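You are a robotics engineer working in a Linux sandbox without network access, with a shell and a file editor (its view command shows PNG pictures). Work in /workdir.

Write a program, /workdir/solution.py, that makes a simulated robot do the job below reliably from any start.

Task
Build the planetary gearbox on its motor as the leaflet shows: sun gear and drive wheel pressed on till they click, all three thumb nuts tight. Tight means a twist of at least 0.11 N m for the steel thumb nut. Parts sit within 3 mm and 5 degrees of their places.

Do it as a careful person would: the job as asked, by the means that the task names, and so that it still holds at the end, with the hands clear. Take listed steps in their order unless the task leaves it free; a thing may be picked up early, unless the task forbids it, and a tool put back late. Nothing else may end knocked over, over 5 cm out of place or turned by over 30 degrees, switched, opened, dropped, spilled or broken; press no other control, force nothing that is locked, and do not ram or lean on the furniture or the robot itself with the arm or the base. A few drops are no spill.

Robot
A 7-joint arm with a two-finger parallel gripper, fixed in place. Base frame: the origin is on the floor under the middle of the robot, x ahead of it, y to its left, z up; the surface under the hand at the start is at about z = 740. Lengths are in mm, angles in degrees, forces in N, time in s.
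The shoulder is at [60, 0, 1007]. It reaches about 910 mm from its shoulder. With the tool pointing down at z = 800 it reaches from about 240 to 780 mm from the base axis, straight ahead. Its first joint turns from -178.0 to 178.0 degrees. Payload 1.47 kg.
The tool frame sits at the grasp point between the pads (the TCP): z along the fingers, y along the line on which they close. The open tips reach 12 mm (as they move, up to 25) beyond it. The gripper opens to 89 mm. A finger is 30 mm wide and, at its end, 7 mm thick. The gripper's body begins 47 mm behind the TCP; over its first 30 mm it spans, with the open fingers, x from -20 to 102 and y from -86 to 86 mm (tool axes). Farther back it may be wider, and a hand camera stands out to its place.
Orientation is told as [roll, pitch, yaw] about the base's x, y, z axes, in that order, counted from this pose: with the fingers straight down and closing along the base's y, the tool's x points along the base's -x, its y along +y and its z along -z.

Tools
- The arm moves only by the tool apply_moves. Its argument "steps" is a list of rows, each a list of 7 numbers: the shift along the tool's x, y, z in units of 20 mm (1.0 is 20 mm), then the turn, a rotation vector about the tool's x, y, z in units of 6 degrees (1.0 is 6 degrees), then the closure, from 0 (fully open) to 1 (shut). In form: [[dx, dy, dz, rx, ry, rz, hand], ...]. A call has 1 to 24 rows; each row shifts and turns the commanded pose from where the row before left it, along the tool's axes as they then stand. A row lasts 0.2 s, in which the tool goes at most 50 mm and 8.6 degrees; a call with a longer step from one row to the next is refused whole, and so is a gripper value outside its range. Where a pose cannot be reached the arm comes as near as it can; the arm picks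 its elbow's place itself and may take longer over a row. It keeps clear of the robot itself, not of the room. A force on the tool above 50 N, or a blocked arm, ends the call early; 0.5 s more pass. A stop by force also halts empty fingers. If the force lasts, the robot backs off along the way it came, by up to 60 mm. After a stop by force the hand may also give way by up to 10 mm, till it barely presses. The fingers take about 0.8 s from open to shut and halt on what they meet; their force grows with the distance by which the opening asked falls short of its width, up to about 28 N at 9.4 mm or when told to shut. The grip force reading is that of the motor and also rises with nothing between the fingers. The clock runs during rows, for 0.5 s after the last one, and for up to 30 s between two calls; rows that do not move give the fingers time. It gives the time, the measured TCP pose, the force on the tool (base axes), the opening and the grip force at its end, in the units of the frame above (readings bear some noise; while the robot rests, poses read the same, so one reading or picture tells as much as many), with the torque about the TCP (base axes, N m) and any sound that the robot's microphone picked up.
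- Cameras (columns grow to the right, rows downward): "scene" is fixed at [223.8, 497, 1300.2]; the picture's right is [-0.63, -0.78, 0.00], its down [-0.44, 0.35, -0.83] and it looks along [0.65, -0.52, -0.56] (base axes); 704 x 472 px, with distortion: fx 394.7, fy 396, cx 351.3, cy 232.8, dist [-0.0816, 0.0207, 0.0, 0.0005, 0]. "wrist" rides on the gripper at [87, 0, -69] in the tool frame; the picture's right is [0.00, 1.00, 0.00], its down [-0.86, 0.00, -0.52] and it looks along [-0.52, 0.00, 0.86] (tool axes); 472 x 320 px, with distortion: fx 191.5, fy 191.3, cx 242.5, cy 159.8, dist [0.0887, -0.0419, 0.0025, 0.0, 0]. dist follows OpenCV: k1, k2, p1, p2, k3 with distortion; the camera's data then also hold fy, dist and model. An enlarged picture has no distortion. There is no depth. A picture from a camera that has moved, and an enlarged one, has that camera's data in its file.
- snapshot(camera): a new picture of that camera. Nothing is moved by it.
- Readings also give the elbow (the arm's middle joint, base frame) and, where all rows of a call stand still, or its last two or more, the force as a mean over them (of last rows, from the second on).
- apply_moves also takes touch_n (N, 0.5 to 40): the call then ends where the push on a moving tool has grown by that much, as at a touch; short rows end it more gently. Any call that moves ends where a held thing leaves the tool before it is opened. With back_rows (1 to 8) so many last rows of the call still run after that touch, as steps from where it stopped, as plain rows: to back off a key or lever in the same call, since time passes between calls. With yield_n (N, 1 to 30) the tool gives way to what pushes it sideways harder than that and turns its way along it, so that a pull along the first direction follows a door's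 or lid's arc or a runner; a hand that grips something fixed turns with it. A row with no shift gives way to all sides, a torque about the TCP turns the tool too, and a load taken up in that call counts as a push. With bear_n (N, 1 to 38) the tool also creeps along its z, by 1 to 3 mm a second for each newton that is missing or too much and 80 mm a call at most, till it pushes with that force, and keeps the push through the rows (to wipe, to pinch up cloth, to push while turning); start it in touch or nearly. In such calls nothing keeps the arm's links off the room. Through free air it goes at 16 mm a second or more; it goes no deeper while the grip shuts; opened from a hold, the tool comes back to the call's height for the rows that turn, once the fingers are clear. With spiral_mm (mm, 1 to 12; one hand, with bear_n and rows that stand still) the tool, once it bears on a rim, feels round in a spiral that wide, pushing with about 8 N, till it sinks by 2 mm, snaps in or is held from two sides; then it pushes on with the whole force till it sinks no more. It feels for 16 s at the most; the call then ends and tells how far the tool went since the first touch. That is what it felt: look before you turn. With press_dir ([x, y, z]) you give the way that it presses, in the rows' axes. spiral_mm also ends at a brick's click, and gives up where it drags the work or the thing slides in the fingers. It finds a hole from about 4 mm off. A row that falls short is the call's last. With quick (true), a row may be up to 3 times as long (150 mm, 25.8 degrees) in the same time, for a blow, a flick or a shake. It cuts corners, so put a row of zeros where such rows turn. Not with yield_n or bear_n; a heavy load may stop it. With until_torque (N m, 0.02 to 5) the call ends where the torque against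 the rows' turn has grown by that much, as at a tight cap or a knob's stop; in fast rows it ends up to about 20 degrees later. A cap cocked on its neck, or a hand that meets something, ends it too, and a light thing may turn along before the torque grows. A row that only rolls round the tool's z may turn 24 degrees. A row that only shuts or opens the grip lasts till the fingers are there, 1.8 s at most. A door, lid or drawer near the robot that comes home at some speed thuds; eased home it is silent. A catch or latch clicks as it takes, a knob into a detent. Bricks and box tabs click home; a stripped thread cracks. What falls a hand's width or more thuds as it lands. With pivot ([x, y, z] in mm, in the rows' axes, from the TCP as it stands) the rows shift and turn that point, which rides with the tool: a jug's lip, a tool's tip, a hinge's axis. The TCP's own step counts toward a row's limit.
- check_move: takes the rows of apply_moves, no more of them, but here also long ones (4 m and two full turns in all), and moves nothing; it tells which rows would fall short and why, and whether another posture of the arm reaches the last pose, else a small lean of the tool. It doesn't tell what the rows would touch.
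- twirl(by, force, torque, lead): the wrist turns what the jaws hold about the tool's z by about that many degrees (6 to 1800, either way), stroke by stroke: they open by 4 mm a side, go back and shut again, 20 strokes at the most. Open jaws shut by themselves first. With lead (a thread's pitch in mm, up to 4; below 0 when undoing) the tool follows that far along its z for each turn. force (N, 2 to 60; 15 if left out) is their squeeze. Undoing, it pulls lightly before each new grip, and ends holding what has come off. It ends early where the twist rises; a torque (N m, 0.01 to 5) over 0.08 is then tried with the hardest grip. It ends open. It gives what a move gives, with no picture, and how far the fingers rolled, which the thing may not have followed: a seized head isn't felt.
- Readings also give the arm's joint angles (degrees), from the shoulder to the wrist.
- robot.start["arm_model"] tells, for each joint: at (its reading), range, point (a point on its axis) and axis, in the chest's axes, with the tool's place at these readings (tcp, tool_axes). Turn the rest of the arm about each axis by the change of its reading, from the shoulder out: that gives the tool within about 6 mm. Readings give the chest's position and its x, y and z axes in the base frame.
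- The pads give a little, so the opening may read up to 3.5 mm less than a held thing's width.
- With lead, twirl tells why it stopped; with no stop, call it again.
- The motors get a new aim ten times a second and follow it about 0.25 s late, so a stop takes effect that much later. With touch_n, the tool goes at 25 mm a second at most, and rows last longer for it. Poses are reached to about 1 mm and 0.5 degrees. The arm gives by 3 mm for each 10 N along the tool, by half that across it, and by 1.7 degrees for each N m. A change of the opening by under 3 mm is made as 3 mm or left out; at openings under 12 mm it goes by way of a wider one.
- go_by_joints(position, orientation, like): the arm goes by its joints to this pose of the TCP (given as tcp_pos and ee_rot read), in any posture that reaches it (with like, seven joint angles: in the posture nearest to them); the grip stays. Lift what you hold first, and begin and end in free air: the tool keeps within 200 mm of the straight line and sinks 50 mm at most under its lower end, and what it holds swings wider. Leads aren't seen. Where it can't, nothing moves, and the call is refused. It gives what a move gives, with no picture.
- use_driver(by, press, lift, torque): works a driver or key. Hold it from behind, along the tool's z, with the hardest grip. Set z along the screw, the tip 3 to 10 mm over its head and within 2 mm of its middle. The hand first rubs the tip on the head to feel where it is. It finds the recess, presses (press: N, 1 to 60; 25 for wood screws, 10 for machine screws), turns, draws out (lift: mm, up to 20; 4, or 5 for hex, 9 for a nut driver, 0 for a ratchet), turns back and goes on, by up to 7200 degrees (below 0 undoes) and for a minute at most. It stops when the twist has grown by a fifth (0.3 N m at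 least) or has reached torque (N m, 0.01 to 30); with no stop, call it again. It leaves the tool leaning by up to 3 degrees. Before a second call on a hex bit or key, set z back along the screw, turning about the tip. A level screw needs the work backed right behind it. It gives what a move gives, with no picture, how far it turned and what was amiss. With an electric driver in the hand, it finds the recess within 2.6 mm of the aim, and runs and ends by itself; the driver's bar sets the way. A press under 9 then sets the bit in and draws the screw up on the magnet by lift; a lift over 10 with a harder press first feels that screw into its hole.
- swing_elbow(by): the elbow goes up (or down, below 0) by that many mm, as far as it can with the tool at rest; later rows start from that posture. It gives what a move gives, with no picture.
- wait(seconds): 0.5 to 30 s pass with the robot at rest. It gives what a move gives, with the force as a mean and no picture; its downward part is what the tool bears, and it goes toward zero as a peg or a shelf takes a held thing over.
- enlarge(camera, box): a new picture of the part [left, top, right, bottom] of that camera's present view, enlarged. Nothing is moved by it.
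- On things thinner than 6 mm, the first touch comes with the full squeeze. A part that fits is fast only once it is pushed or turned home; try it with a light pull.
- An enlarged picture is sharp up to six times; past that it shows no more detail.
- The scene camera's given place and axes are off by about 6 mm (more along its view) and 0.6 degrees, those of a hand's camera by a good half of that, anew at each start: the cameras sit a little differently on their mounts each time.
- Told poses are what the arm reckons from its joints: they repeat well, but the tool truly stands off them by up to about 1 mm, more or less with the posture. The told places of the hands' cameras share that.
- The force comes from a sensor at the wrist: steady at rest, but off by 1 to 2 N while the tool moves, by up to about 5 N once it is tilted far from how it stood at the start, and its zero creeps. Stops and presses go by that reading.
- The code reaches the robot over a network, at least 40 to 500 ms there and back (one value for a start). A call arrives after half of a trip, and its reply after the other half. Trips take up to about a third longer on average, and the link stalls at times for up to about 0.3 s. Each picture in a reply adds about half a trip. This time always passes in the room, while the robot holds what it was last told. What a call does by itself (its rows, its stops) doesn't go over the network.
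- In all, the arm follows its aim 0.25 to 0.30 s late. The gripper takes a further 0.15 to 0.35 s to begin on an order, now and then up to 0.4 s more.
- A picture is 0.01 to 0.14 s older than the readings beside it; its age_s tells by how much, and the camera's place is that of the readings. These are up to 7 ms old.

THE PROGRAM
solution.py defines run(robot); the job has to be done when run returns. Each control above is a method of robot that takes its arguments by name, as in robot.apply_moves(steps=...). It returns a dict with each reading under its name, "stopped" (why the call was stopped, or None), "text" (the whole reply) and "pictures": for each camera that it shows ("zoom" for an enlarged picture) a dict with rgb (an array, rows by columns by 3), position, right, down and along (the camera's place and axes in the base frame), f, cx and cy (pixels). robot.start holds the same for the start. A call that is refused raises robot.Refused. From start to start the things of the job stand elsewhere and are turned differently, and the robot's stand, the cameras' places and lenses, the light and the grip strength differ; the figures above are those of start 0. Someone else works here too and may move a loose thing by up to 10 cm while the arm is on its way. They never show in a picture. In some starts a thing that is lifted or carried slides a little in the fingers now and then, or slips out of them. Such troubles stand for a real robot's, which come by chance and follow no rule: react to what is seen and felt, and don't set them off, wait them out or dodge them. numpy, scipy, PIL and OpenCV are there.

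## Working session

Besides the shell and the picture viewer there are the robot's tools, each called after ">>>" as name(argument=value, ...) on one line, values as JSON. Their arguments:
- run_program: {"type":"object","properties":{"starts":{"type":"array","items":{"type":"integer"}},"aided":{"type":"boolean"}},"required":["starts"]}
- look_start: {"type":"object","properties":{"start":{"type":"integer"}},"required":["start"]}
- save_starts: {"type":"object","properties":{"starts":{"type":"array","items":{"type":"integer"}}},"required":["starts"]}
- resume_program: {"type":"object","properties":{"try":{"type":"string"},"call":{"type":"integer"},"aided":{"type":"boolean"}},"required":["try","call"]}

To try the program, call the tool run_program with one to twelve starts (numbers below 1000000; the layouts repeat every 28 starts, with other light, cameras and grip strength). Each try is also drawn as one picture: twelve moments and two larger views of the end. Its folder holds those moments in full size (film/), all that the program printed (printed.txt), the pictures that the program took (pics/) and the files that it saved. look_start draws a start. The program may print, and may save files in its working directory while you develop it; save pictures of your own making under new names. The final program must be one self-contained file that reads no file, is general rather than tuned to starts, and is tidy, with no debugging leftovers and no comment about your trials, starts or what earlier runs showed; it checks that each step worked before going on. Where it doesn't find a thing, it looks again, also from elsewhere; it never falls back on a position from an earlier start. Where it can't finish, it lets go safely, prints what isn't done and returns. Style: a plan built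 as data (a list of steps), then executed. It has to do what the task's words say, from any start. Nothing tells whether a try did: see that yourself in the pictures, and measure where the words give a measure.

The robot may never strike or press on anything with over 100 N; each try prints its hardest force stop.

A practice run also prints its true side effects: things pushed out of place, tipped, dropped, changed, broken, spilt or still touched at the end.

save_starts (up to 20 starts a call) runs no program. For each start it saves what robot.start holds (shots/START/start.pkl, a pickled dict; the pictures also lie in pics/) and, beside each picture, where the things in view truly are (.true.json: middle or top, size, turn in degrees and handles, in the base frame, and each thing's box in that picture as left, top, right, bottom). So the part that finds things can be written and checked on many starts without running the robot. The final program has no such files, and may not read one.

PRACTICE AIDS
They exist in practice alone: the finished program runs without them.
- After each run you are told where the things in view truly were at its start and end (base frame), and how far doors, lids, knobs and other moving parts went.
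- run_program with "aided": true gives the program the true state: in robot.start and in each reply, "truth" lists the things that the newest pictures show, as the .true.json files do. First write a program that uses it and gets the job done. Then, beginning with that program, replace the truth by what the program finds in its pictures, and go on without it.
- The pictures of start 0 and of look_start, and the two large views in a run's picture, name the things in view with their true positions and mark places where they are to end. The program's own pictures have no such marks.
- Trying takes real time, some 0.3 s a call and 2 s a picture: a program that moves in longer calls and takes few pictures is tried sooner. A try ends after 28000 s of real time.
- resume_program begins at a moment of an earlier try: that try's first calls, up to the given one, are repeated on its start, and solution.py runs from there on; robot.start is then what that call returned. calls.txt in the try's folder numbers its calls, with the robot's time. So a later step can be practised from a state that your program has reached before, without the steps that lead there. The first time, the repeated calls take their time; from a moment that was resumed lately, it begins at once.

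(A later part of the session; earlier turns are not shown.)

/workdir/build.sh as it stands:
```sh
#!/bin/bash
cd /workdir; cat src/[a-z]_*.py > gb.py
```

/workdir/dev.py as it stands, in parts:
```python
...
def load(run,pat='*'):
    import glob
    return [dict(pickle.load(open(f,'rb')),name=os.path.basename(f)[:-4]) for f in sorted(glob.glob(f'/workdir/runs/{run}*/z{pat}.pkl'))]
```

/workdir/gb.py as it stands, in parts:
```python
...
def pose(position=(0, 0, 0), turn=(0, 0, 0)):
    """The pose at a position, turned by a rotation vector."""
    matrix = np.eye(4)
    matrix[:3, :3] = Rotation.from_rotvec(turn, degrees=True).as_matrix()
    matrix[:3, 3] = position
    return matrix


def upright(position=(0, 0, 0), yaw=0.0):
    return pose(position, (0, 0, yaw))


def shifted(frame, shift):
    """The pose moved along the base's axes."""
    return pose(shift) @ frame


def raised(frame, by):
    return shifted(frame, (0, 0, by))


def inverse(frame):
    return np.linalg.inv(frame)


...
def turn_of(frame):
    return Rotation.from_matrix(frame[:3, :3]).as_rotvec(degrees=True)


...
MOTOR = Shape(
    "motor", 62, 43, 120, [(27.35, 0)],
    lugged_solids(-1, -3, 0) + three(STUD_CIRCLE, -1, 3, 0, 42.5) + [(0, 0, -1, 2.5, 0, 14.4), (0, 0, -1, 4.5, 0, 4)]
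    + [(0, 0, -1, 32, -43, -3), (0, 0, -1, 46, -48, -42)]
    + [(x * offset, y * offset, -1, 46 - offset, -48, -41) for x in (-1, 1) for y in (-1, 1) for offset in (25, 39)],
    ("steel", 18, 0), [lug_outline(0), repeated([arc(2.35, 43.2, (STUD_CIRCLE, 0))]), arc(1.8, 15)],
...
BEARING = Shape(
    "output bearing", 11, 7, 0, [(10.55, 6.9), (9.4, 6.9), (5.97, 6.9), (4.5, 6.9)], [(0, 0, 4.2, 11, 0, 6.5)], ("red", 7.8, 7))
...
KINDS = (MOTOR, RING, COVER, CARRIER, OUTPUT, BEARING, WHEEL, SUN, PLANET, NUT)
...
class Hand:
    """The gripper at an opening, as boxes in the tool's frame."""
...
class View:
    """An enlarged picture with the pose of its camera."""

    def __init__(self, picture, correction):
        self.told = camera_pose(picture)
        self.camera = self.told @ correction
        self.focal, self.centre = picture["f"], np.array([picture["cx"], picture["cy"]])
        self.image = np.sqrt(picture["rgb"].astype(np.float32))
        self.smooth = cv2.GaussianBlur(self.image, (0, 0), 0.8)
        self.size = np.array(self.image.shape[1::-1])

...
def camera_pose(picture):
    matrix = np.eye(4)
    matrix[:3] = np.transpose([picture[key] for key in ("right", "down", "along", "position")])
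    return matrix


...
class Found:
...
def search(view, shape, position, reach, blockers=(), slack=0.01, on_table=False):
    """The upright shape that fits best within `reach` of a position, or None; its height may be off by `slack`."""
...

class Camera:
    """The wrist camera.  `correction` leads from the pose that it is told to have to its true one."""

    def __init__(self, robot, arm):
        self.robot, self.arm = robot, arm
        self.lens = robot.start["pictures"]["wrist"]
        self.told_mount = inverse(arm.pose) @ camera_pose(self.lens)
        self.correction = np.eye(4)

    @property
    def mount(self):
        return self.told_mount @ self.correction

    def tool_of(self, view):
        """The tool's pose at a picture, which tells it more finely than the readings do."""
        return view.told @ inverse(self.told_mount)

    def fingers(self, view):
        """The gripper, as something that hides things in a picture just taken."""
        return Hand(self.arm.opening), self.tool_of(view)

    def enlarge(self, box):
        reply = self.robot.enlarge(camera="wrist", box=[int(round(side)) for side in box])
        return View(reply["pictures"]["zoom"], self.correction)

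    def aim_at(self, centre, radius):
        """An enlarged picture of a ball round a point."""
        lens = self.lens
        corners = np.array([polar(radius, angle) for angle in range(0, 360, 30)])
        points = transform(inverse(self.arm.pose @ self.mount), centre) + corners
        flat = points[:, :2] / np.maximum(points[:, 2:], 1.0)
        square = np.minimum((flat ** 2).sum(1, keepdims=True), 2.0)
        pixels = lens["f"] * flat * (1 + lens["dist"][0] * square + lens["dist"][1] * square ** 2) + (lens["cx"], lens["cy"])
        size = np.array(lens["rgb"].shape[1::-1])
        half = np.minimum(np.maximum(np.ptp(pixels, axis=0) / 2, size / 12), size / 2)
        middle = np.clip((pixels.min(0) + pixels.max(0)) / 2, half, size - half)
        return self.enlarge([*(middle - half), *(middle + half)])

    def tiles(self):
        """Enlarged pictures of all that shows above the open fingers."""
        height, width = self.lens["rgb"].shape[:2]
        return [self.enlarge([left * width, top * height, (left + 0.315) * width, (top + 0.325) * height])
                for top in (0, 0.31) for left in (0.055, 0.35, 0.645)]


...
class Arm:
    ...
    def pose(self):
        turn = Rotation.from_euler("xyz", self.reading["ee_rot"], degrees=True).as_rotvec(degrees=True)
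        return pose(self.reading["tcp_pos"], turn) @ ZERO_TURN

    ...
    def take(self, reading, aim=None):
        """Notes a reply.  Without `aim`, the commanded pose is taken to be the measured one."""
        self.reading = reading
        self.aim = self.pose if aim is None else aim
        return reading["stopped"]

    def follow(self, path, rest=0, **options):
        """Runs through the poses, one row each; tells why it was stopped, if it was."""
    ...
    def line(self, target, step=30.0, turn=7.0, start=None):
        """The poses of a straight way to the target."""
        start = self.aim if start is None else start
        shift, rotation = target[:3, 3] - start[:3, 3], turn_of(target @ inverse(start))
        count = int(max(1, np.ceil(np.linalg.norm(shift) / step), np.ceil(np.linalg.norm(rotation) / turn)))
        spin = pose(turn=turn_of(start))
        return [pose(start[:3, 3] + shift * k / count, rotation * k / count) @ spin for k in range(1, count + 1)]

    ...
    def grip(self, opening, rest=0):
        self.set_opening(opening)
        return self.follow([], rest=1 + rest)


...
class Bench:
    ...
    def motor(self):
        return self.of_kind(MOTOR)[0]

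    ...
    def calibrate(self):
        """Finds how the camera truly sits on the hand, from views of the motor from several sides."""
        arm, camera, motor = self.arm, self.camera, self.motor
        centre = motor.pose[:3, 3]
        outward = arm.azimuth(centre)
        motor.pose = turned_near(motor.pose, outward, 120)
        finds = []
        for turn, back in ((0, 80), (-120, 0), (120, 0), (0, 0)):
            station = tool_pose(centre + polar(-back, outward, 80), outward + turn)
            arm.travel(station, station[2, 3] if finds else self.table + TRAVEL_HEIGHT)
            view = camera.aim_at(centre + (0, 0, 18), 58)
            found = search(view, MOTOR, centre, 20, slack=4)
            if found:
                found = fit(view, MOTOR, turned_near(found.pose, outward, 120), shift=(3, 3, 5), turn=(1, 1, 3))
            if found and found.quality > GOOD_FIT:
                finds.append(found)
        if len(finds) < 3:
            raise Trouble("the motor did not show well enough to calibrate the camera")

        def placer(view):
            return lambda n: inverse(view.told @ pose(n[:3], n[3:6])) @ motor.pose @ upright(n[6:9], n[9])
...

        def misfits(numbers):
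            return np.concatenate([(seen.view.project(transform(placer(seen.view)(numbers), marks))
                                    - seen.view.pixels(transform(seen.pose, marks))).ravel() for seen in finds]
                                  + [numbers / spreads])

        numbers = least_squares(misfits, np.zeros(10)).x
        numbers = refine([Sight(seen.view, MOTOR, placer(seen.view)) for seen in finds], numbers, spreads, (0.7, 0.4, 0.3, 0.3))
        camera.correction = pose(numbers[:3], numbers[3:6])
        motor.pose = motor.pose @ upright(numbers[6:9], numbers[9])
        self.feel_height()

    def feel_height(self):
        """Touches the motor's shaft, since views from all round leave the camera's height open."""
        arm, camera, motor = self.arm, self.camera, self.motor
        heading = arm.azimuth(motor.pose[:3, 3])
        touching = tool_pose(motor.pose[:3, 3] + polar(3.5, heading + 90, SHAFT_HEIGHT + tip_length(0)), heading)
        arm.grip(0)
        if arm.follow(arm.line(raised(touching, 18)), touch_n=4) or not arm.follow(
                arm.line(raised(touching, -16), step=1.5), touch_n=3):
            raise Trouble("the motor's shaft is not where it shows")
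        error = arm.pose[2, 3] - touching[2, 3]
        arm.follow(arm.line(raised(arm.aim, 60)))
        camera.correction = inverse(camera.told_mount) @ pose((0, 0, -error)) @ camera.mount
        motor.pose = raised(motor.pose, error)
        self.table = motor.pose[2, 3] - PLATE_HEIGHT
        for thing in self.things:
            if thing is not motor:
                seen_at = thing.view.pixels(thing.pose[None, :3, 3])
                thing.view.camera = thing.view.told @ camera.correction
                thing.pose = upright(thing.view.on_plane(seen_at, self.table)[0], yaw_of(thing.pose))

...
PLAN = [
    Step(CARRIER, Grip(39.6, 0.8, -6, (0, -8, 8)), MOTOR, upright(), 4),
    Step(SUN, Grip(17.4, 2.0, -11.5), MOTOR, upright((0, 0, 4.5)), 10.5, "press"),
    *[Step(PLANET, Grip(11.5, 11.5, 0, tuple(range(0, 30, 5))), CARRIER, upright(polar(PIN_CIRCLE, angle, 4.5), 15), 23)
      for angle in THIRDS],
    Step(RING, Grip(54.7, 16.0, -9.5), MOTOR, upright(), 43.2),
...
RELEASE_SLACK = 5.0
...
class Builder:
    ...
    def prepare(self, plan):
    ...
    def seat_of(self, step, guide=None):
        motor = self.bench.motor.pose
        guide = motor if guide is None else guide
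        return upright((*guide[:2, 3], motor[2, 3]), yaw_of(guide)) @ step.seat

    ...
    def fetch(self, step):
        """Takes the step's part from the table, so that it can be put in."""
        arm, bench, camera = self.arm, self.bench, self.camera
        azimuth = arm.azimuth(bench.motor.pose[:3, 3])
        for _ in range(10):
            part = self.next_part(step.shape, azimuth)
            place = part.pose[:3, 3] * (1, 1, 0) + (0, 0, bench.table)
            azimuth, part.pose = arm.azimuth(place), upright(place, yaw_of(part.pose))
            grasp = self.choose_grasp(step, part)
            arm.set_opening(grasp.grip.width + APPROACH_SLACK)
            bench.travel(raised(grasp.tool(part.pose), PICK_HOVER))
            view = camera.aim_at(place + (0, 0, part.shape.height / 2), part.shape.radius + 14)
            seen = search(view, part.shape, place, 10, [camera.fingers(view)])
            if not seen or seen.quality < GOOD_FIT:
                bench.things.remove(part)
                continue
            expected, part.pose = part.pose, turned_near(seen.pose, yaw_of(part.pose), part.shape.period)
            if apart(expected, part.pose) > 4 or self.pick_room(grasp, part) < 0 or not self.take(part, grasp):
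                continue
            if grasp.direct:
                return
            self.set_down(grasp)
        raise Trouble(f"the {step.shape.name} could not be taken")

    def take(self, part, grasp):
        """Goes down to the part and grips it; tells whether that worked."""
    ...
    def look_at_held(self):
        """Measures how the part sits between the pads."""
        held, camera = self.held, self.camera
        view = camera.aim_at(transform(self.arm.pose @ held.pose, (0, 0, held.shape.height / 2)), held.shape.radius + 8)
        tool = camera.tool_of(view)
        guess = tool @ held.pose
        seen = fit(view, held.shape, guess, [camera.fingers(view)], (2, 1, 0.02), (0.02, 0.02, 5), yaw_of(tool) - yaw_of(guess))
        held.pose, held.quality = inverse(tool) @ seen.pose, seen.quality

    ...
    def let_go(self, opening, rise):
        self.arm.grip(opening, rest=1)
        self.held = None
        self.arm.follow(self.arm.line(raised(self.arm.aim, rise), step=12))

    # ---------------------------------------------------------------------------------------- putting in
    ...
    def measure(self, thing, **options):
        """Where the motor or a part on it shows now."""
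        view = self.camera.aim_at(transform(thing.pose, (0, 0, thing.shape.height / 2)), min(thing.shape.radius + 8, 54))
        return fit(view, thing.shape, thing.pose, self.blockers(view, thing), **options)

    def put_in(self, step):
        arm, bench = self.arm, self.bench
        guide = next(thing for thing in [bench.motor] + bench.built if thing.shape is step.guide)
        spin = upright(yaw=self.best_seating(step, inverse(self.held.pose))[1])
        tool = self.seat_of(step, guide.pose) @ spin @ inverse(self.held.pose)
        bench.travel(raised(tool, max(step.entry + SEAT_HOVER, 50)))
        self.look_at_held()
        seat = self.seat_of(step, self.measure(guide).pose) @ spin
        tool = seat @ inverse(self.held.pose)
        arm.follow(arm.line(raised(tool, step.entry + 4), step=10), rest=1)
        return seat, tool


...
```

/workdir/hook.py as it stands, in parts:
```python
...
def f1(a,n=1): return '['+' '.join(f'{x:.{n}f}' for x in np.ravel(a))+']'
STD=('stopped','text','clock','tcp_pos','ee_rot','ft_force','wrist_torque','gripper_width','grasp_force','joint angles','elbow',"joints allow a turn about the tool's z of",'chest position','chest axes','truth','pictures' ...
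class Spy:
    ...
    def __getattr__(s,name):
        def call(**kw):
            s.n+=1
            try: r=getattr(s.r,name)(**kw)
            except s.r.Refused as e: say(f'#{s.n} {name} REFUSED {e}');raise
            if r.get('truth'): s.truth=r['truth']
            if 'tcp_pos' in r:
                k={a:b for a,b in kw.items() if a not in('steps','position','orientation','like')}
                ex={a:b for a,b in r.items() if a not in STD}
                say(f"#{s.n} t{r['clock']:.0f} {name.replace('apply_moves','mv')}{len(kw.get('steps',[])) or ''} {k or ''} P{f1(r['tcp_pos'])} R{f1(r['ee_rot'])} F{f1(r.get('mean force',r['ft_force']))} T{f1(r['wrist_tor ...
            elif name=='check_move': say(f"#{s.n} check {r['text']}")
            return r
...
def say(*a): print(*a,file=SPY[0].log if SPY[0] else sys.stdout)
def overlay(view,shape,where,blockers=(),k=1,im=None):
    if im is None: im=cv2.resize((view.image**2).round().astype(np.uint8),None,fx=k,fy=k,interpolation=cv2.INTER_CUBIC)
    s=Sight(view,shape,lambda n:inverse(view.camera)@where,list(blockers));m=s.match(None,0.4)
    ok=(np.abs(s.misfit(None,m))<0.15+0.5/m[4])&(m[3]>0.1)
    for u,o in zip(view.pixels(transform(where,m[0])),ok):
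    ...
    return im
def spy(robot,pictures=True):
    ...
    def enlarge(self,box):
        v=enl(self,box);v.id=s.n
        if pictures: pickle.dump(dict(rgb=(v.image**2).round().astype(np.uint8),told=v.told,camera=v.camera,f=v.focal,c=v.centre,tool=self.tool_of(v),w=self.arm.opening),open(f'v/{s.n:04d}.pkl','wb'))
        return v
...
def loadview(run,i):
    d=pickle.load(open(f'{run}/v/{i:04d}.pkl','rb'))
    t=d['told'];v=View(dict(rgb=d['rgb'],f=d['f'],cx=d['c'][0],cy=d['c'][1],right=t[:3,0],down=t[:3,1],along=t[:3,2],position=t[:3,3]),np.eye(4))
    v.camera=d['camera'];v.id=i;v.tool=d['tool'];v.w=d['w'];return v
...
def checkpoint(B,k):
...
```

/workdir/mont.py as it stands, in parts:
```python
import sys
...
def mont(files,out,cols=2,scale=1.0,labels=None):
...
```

```bash
cd /workdir && cat > t3.py <<'E'
import sys,pickle,numpy as np
from hook import *
from mont import mont
run=sys.argv[1]; k=float(sys.argv[2]); ids=[int(a) for a in sys.argv[3:]]
F=pickle.load(open(run+'/fits.pkl','rb'));S={s.name:s for s in KINDS}
ims=[];lab=[]
for i in ids:
    fs=[f for f in F if f['ids']==[abs(i)]]
    v=loadview(run,abs(i))
    if fs and i>0:
        f=max(fs,key=lambda f:f['q'])
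        bl=[(S[b] if isinstance(b,str) else Hand(b),w) for b,w in f['blockers']]
        ims.append(overlay(v,S.get(f['shape']) or getattr(gb,'GEARS'),f['pose'],bl,k=k));lab.append(f"{i} {f['shape']} {f['q']:.2f}")
    else:
        ims.append(cv2.resize((v.image**2).astype(np.uint8),None,fx=k,fy=k,interpolation=cv2.INTER_CUBIC));lab.append(str(i))
mont(ims,'tmp/o.png',cols=3 if k<1.3 else 2,labels=lab)
E
sed -n '/CHECKPOINT 4/,$p' runs/008_start60/log.txt | grep -v '^[a-z]*[_ ][a-z ]*:' | grep -e fit -e GAP -e '#22' -e '#23' -e 'since'| cut -c1-190; python3 t3.py runs/008_start60 1.1 101 119 120 144 145 -169 196 197 -205 214 215 229
```

```text
   fit planet gear v[175] [698.68 120.06 740.48] yaw 4.7 lean 0.0 q 0.26 d[0.27 0.05 0.00] -2.7
   fit planet gear v[178] [585.36 134.67 843.95] yaw 15.9 lean 0.9 q 0.29 d[0.08 0.04 -0.00] 1.3
   fit planet carrier v[179] [595.87 149.08 788.33] yaw 4.2 lean 0.0 q 0.90 d[0.11 -0.51 0.00] 4.4
GAP planet gear 22.50
#182 t286 mv6 {'bear_n': 8, 'spiral_mm': 2.5} P[589.2 134.7 829.8] R[0.0 -1.4 -115.9] F[0.7 0.5 7.4] T[0.11 -0.03 0.02] w10.8 g27.9  {'the tool went since the first touch': [0.7, 0.9, -0.1]}
GAP planet gear -0.50
GAP planet gear -0.50
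   fit planet gear v[187] [588.75 135.79 792.53] yaw 21.6 lean 0.0 q 0.73 d[-0.59 0.21 -0.30] 2.4
   fit ring gear v[193] [374.00 52.62 740.41] yaw 71.8 lean 0.4 q 0.23 d[0.23 -0.54 -0.00] -0.1
   fit ring gear v[196] [591.19 148.82 852.26] yaw 121.3 lean 0.6 q 0.27 d[0.20 0.18 -0.00] 0.3
   fit motor v[197] [595.51 149.34 788.32] yaw -0.1 lean 0.0 q 0.75 d[-0.04 -0.12 -0.00] -0.0
GAP ring gear 43.10
#200 t324 mv6 {'bear_n': 8, 'spiral_mm': 2.5} P[609.5 149.7 824.0] R[0.3 -0.9 -179.7] F[-0.5 -0.4 4.6] T[0.02 -0.06 0.00] w53.9 g27.5 STOP stopped in row 6: it sank and bears again, or is he
GAP ring gear 0.10
GAP ring gear 0.10
   fit ring gear v[205] [595.54 149.09 788.84] yaw 120.1 lean 0.0 q 0.71 d[0.04 -0.25 0.51] 0.2
   fit output carrier v[211] [518.46 -26.20 740.22] yaw 1.6 lean 0.1 q 0.83 d[2.56 0.39 -0.00] -1.4
   fit output carrier v[214] [592.57 149.46 859.75] yaw 0.7 lean 0.6 q 0.84 d[0.45 0.01 0.01] 0.7
   fit planet carrier v[215] [595.25 149.23 788.32] yaw 1.2 lean 0.0 q 0.93 d[-0.51 -0.35 0.00] 1.4
GAP output carrier 4.80
#218 t354 mv6 {'bear_n': 8, 'spiral_mm': 2.5} P[594.9 149.3 856.9] R[-0.3 1.0 -178.2] F[-1.0 -0.5 6.5] T[0.01 -0.01 0.00] w8.1 g27.9 STOP stopped in row 6: it sank and bears again, or is hel
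GAP output carrier -0.30
GAP output carrier -0.30
#220 t357 mv2  P[594.8 149.5 856.9] R[-0.2 0.8 -178.2] F[0.0 -0.1 0.5] T[0.01 -0.03 0.00] w12.7 g0.0  
#221 t359 mv4  P[592.3 149.2 899.0] R[-0.3 0.4 -178.2] F[0.0 -0.3 -0.1] T[0.04 -0.01 0.01] w12.7 g0.0  
#222 t361 mv1  P[592.4 149.2 898.8] R[-0.3 0.3 -178.2] F[-0.1 -0.2 -0.2] T[0.02 -0.03 0.01] w60.5 g0.0  
   fit output carrier v[223] [595.37 149.36 811.09] yaw 1.6 lean 0.0 q 0.88 d[0.12 0.12 0.27] 0.4
#224 t365 mv13  P[703.6 25.3 815.9] R[-0.2 0.0 -151.2] F[-0.1 0.1 0.2] T[0.00 -0.04 0.00] w39.1 g0.1  
#226 t366 mv2  P[704.5 25.6 784.9] R[-0.2 0.1 -150.7] F[0.1 -0.3 0.1] T[0.05 0.01 0.00] w39.1 g0.1  
#227 t368 mv5 {'touch_n': 4} P[704.5 25.4 770.3] R[-0.2 0.1 -150.7] F[-0.3 -0.2 0.2] T[0.04 -0.06 0.00] w39.1 g0.0  
#228 t370 mv2  P[704.5 25.5 770.4] R[-0.2 0.1 -150.7] F[-0.2 -0.3 0.3] T[0.06 -0.04 0.00] w30.1 g28.2  
   fit gearbox cover v[229] [702.28 23.81 740.30] yaw 57.9 lean 0.7 q 0.21 d[0.52 -0.34 -0.00] -1.4
#230 t372 mv2  P[704.5 25.5 780.3] R[-0.2 0.1 -150.7] F[-0.1 -0.2 -0.3] T[0.04 -0.02 0.00] w30.1 g27.8  
#231 t374 mv17  P[705.0 25.3 924.7] R[-0.2 0.1 -150.7] F[-0.2 -0.3 -0.1] T[0.05 -0.04 -0.01] w0.0 g21.2 STOP stopped in row 6: the held thing left the tool; the commanded pose is  {'stopped 
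```

View /workdir/tmp/o.png

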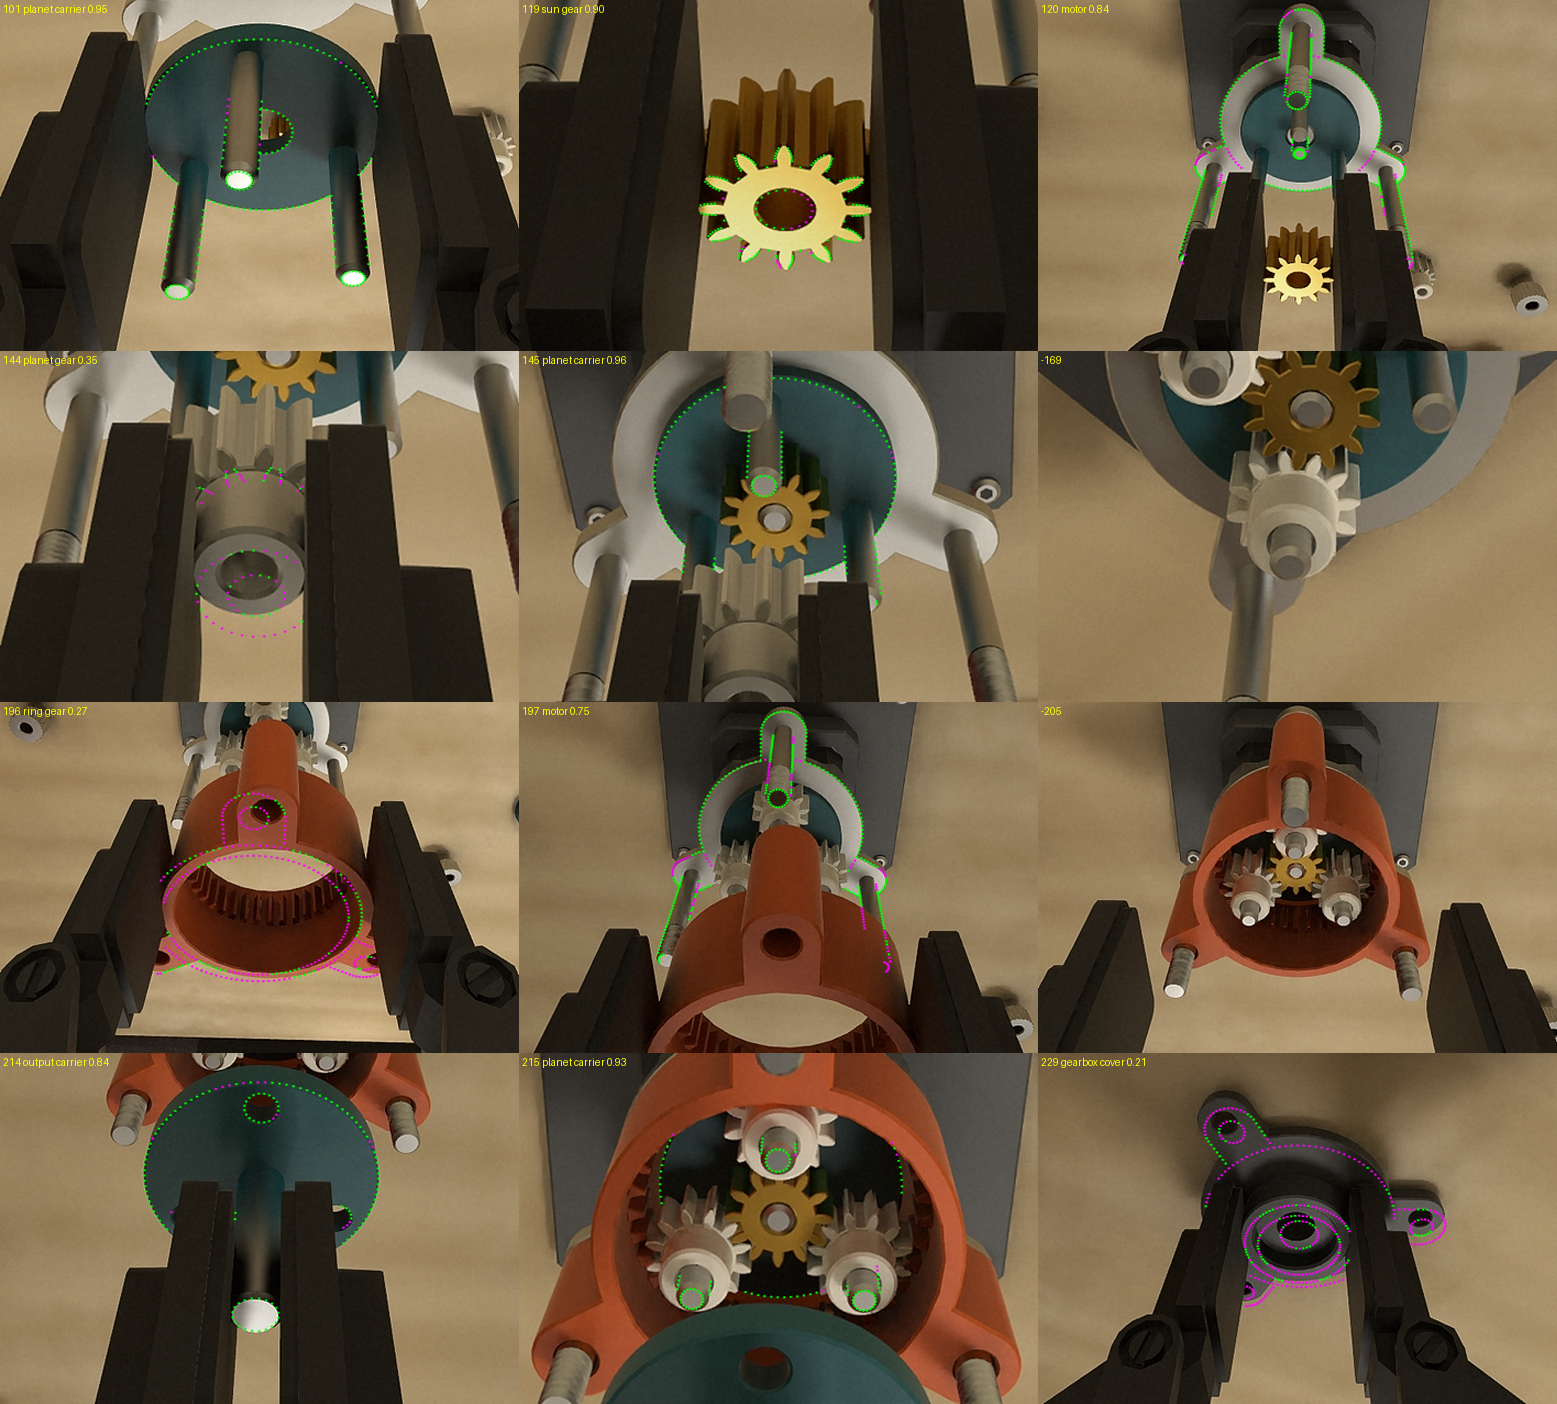

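```bash
cd /workdir && grep '#231' runs/008_start60/log.txt; python3 - <<'E'
s=open('src/c_vision.py').read()
s=s.replace('''    def __init__(self, picture, correction):
        self.told = camera_pose(picture)
        self.camera = self.told @ correction
''','''    def __init__(self, picture, camera):
        self.told, self.camera = camera_pose(picture), camera
''')
a=s.index('class Camera:');b=s.index('    def aim_at')
s=s[:a]+'''class Camera:
    """The wrist camera.

    The pose that it is told to have is `told_mount` on the tool, moved by `offset` along the base's axes.
    `correction` leads from there to its true pose.
    """

    def __init__(self, robot, arm):
        self.robot, self.arm = robot, arm
        self.lens = robot.start["pictures"]["wrist"]
        self.told_mount = inverse(arm.pose) @ camera_pose(self.lens)
        self.offset, self.correction = np.zeros(3), np.eye(4)

    @property
    def mount(self):
        return self.told_mount @ self.correction

    def tool_at(self, told):
        """The tool's pose at a picture, which tells it more finely than the readings do."""
        return shifted(told, -self.offset) @ inverse(self.told_mount)

    def match_readings(self, tools, tolds):
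        """Brings the told poses into line with the tool's readings, from pairs of them at several headings."""
        terms = np.vstack([np.hstack([tool[:3, :3], np.eye(3)[:, :2]]) for tool in tools])
        gaps = np.concatenate([told[:3, 3] - tool[:3, 3] for tool, told in zip(tools, tolds)])
        solution = np.linalg.lstsq(terms, gaps, rcond=None)[0]
        turn = np.mean([turn_of(inverse(tool) @ told) for tool, told in zip(tools, tolds)], 0)
        self.told_mount, self.offset = pose(solution[:3], turn), np.append(solution[3:], 0)

    def fingers(self, view):
        """The gripper, as something that hides things in a picture just taken."""
        return Hand(self.arm.opening), self.tool_at(view.told)

    def enlarge(self, box):
        picture = self.robot.enlarge(camera="wrist", box=[int(round(side)) for side in box])["pictures"]["zoom"]
        return View(picture, self.tool_at(camera_pose(picture)) @ self.mount)

'''+s[b:]
open('src/c_vision.py','w').write(s)
s=open('src/e_bench.py').read()
s=s.replace("        finds = []\n","        finds, tools, tolds = [], [], []\n")
s=s.replace('''            found = search(view, MOTOR, centre, 20, slack=4)
''','''            tools.append(arm.pose)
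            tolds.append(view.told)
            found = search(view, MOTOR, centre, 20, slack=4)
''')
s=s.replace('''        camera.correction = pose(numbers[:3], numbers[3:6])
        motor.pose = motor.pose @ upright(numbers[6:9], numbers[9])
''','''        camera.correction = pose(numbers[:3], numbers[3:6])
        camera.match_readings(tools, tolds)
        motor.pose = shifted(motor.pose @ upright(numbers[6:9], numbers[9]), -camera.offset)
''')
s=s.replace("thing.view.camera = thing.view.told @ camera.correction","thing.view.camera = camera.tool_at(thing.view.told) @ camera.mount")
open('src/e_bench.py','w').write(s)
s=open('src/g_build.py').read()
s=s.replace("camera.tool_of(view)","camera.tool_at(view.told)")
s=s.replace('''            seen = search(view, part.shape, place, 10, [camera.fingers(view)])
''','''            arm.aim = camera.tool_at(view.told)
            seen = search(view, part.shape, place, 10, [camera.fingers(view)])
''')
s=s.replace('''        self.arm.follow(self.arm.line(raised(self.arm.aim, rise), step=12))
''','''        self.arm.follow(self.arm.line(raised(self.arm.aim, rise), step=12), rest=1)
        self.arm.aim = self.arm.pose
''')
s=s.replace('''        seat = self.seat_of(step, self.measure(guide).pose) @ spin
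''','''        seen = self.measure(guide)
        arm.aim = self.camera.tool_at(seen.view.told)
        seat = self.seat_of(step, seen.pose) @ spin
''')
open('src/g_build.py','w').write(s)
s=open('hook.py').read()
s=s.replace("tool=self.tool_of(v)","tool=self.tool_at(v.told),aim=self.arm.aim")
s=s.replace("position=t[:3,3]),np.eye(4))","position=t[:3,3]),d['camera'])")
s=s.replace("if a not in STD}","if a not in STD and not a.startswith('stopped')}").replace("r['stopped'][:70].replace('the force on the tool changed by as much as was aske','touch')","r['stopped'].replace('the force on the tool changed by as much as was asked','touch').split('; the commanded')[0].replace('stopped in ','')")
open('hook.py','w').write(s)
E
./build.sh
cat > solution.py <<'E'
import sys; sys.path.insert(0,'/workdir')
import gb,hook
from gb import *
from hook import say,f1
def run(robot):
    robot=hook.spy(robot)
    B=Builder(robot);arm=B.arm;b=B.bench;cam=B.camera
    B.prepare(PLAN)
    for t in b.things: say('THING',t.shape.name,f1(t.pose[:3,3]),'%.2f'%t.quality)
    say('table',b.table)
    for k,st in enumerate(PLAN):
        hook.checkpoint(B,k)
        for _ in range(3):
            try:
                B.fetch(st);say('HELD',f1(B.held.pose[:3,3],2))
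                seat,tool=B.put_in(st);say('HELD',f1(B.held.pose[:3,3],2))
                break
            except Trouble as e:
                print('TROUBLE',st.shape.name,e);B.held=None;robot.snapshot(camera='scene');robot.snapshot(camera='wrist')
        v=cam.aim_at(seat[:3,3],30)
        say('xy err',f1(arm.pose[:2,3]-tool[:2,3],2),f1(cam.tool_at(v.told)[:2,3]-tool[:2,3],2))
        arm.follow(arm.line(raised(tool,-3*(st.shape is not BEARING)),step=1.5),touch_n=5)
        gap=arm.pose[2,3]-tool[2,3];say('GAP',st.shape.name,'%.2f'%gap);print(st.shape.name,'%.1f'%gap,end='; ')
        if st.finish=='press':
            arm.follow([],rest=12,bear_n=22)
            say('GAP',st.shape.name,'%.2f'%(arm.pose[2,3]-tool[2,3]))
            arm.follow([],rest=2)
        elif st.finish=='screw':
            for _ in range(5):
                r=robot.twirl(by=1800,force=20,torque=0.16,lead=1.0);arm.take(r);say(r['text'].split('elbow')[1])
                say('GAP',st.shape.name,'%.2f'%(arm.pose[2,3]-tool[2,3]))
                if 'twist' in r['text'].replace('wrist_torque',''): break
        elif gap>2:
            arm.follow([],rest=6,bear_n=8,spiral_mm=2.5)
            say('GAP',st.shape.name,'%.2f'%(arm.pose[2,3]-tool[2,3]))
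            arm.follow(arm.line(raised(arm.pose,-3+tool[2,3]-arm.pose[2,3]),step=1.5),touch_n=5)
            say('GAP',st.shape.name,'%.2f'%(arm.pose[2,3]-tool[2,3]))
        B.let_go(st.grip.width+RELEASE_SLACK+3*(st.finish=='screw'),45)
        p=Found(st.shape,seat);b.built.append(p)
        arm.grip(60)
        B.measure(p,shift=(0.3,0.3,3),widths=(2,1.2,.7,.4,.3,.3))
    hook.checkpoint(B,13)
E
```

```text
#231 t374 mv17  P[705.0 25.3 924.7] R[-0.2 0.1 -150.7] F[-0.2 -0.3 -0.1] T[0.05 -0.04 -0.01] w0.0 g21.2 STOP stopped in row 6: the held thing left the tool; the commanded pose is  {'stopped in row 6': 'the held thing left the tool; the commanded pose is now the measured one'}
```

>>> run_program(starts=[0,60,29], aided=true)

```text
start 0: the program ran to its end; ended at 931 s after 317 calls; force stops 0; side effects: none; picture: runs/009_start0/film.png
truly, at the start (base frame, mm): planet carrier middle [519.0, 34.0, 754.0], turned 100.0 degrees; planet gear middle [629.0, 332.0, 749.0], turned -78.0 degrees; planet gear middle [476.0, 116.0, 749.0], turned 72.0 degrees; planet gear middle [561.0, 357.0, 749.0], turned 106.0 degrees; ring gear middle [596.0, -66.0, 754.0], turned 119.0 degrees; output carrier middle [369.0, -157.0, 758.0], turned 166.0 degrees; gearbox cover middle [428.0, -29.0, 747.0], turned 62.0 degrees; output bearing middle [422.0, 150.0, 743.0], turned 154.0 degrees; sun gear middle [708.0, 19.0, 745.0], turned 3.0 degrees; steel thumb nut middle [540.0, 211.0, 748.0], turned -110.0 degrees; steel thumb nut middle [557.0, 272.0, 748.0], turned -137.0 degrees; steel thumb nut middle [715.0, 70.0, 748.0], turned -172.0 degrees; filament drive wheel middle [756.0, -68.0, 749.0], turned 127.0 degrees; motor strap middle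 [557.0, -355.0, 744.0], turned -95.0 degrees; shaft coupler middle [642.0, -335.0, 752.0], turned 90.0 degrees; lift motor middle [542.0, -435.0, 770.0], turned -84.0 degrees
truly, at the end (base frame, mm): ring gear middle [593.0, 94.0, 802.0], turned 150.0 degrees; gearbox cover middle [594.0, 93.0, 824.0], turned 150.0 degrees; output bearing middle [597.0, 100.0, 829.0], turned -85.0 degrees; steel thumb nut middle [579.0, 131.0, 830.0], turned -27.0 degrees; steel thumb nut middle [632.0, 100.0, 830.0], turned 7.0 degrees; steel thumb nut middle [579.0, 69.0, 830.0], turned -152.0 degrees; filament drive wheel middle [598.0, 100.0, 842.0], turned -15.0 degrees; leaflet middle [901.0, 5.0, 873.0], turned -89.0 degrees
planet carrier 0.1; sun gear 1.1; planet gear -0.4; planet gear -0.3; planet gear -0.2; ring gear 0.1; output carrier -0.2; gearbox cover 0.1; output bearing -0.0; steel thumb nut 6.2; steel thumb nut 6.3; steel thumb nut 6.5; drive wheel 0.5;

start 60: the program ran to its end; ended at 1861 s after 1361 calls; force stops 0; side effects: none; picture: runs/009_start60/film.png
truly, at the start (base frame, mm): planet carrier middle [730.0, 188.0, 754.0], turned -143.0 degrees; planet gear middle [481.0, 88.0, 749.0], turned 124.0 degrees; planet gear middle [702.0, 122.0, 749.0], turned 37.0 degrees; planet gear middle [594.0, 9.0, 749.0], turned -8.0 degrees; ring gear middle [371.0, 51.0, 754.0], turned 102.0 degrees; output carrier middle [520.0, -26.0, 758.0], turned 33.0 degrees; gearbox cover middle [710.0, 32.0, 747.0], turned -31.0 degrees; output bearing middle [623.0, -164.0, 743.0], turned -158.0 degrees; sun gear middle [491.0, 157.0, 745.0], turned 114.0 degrees; steel thumb nut middle [572.0, 276.0, 748.0], turned -128.0 degrees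; steel thumb nut middle [470.0, 29.0, 748.0], turned -19.0 degrees; steel thumb nut middle [351.0, 273.0, 748.0], turned 57.0 degrees; filament drive wheel middle [492.0, -112.0, 749.0], turned 109.0 degrees
truly, at the end (base frame, mm): ring gear middle [593.0, 144.0, 802.0], turned 150.0 degrees; output carrier middle [597.0, 150.0, 828.0], turned 31.0 degrees; gearbox cover middle [593.0, 156.0, 824.0], turned 30.0 degrees; output bearing middle [597.0, 150.0, 829.0], turned -7.0 degrees; steel thumb nut middle [579.0, 181.0, 830.0], turned -43.0 degrees; steel thumb nut middle [579.0, 119.0, 830.0], turned 127.0 degrees; steel thumb nut middle [265.0, 255.0, 749.0], turned 94.0 degrees; filament drive wheel middle [492.0, -112.0, 749.0], turned 109.0 degrees; leaflet middle [890.0, 73.0, 873.0], turned -90.0 degrees
planet carrier 0.1; sun gear 1.3; planet gear -0.3; planet gear -0.5; planet gear -0.5; ring gear 0.7; output carrier -0.4; gearbox cover 0.6; output bearing 0.5; TROUBLE steel thumb nut the arm was stopped on its way: stopped in row 10: the held thing left the tool; the commanded pose is now the measured one
steel thumb nut 6.5; steel thumb nut 6.5; TROUBLE steel thumb nut no steel thumb nut was found
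TROUBLE steel thumb nut no steel thumb nut was found
TROUBLE steel thumb nut no steel thumb nut was found
steel thumb nut 9.5; TROUBLE drive wheel the drive wheel could not be taken
TROUBLE drive wheel the drive wheel could not be taken
TROUBLE drive wheel the drive wheel could not be taken
drive wheel 227.3;

start 29: the program ran to its end; ended at 857 s after 312 calls; force stops 0; side effects: none; picture: runs/009_start29/film.png
truly, at the start (base frame, mm): planet carrier middle [384.0, 313.0, 754.0], turned 56.0 degrees; planet gear middle [724.0, 21.0, 749.0], turned 135.0 degrees; planet gear middle [641.0, 315.0, 749.0], turned -103.0 degrees; planet gear middle [696.0, 194.0, 749.0], turned -135.0 degrees; ring gear middle [524.0, 254.0, 754.0], turned -83.0 degrees; output carrier middle [442.0, -95.0, 758.0], turned -98.0 degrees; gearbox cover middle [635.0, -77.0, 747.0], turned 30.0 degrees; output bearing middle [418.0, 25.0, 743.0], turned 31.0 degrees; sun gear middle [507.0, 183.0, 745.0], turned 174.0 degrees; steel thumb nut middle [580.0, 8.0, 748.0], turned -132.0 degrees; steel thumb nut middle [570.0, 351.0, 748.0], turned 156.0 degrees; steel thumb nut middle [671.0, 112.0, 748.0], turned -79.0 degrees; filament drive wheel middle [684.0, -234.0, 749.0], turned -108.0 degrees; motor strap middle [557.0, -355.0, 744.0], turned -95.0 degrees; lift motor middle [542.0, -435.0, 770.0], turned -84.0 degrees; shaft coupler middle [642.0, -335.0, 752.0], turned 90.0 degrees
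truly, at the end (base frame, mm): ring gear middle [605.0, 100.0, 802.0], turned -90.0 degrees; gearbox cover middle [593.0, 106.0, 824.0], turned 30.0 degrees; output bearing middle [597.0, 100.0, 829.0], turned 50.0 degrees; steel thumb nut middle [579.0, 69.0, 830.0], turned -79.0 degrees; steel thumb nut middle [579.0, 131.0, 830.0], turned 136.0 degrees; steel thumb nut middle [633.0, 100.0, 831.0], turned -151.0 degrees; filament drive wheel middle [597.0, 100.0, 842.0], turned -75.0 degrees; leaflet middle [865.0, 54.0, 873.0], turned -89.0 degrees
planet carrier 0.1; sun gear 1.3; planet gear -0.1; planet gear -0.6; planet gear -0.5; ring gear 0.7; output carrier 4.6; gearbox cover 0.4; output bearing 0.1; steel thumb nut 7.0; steel thumb nut 6.6; steel thumb nut 6.5; drive wheel 0.4;
```

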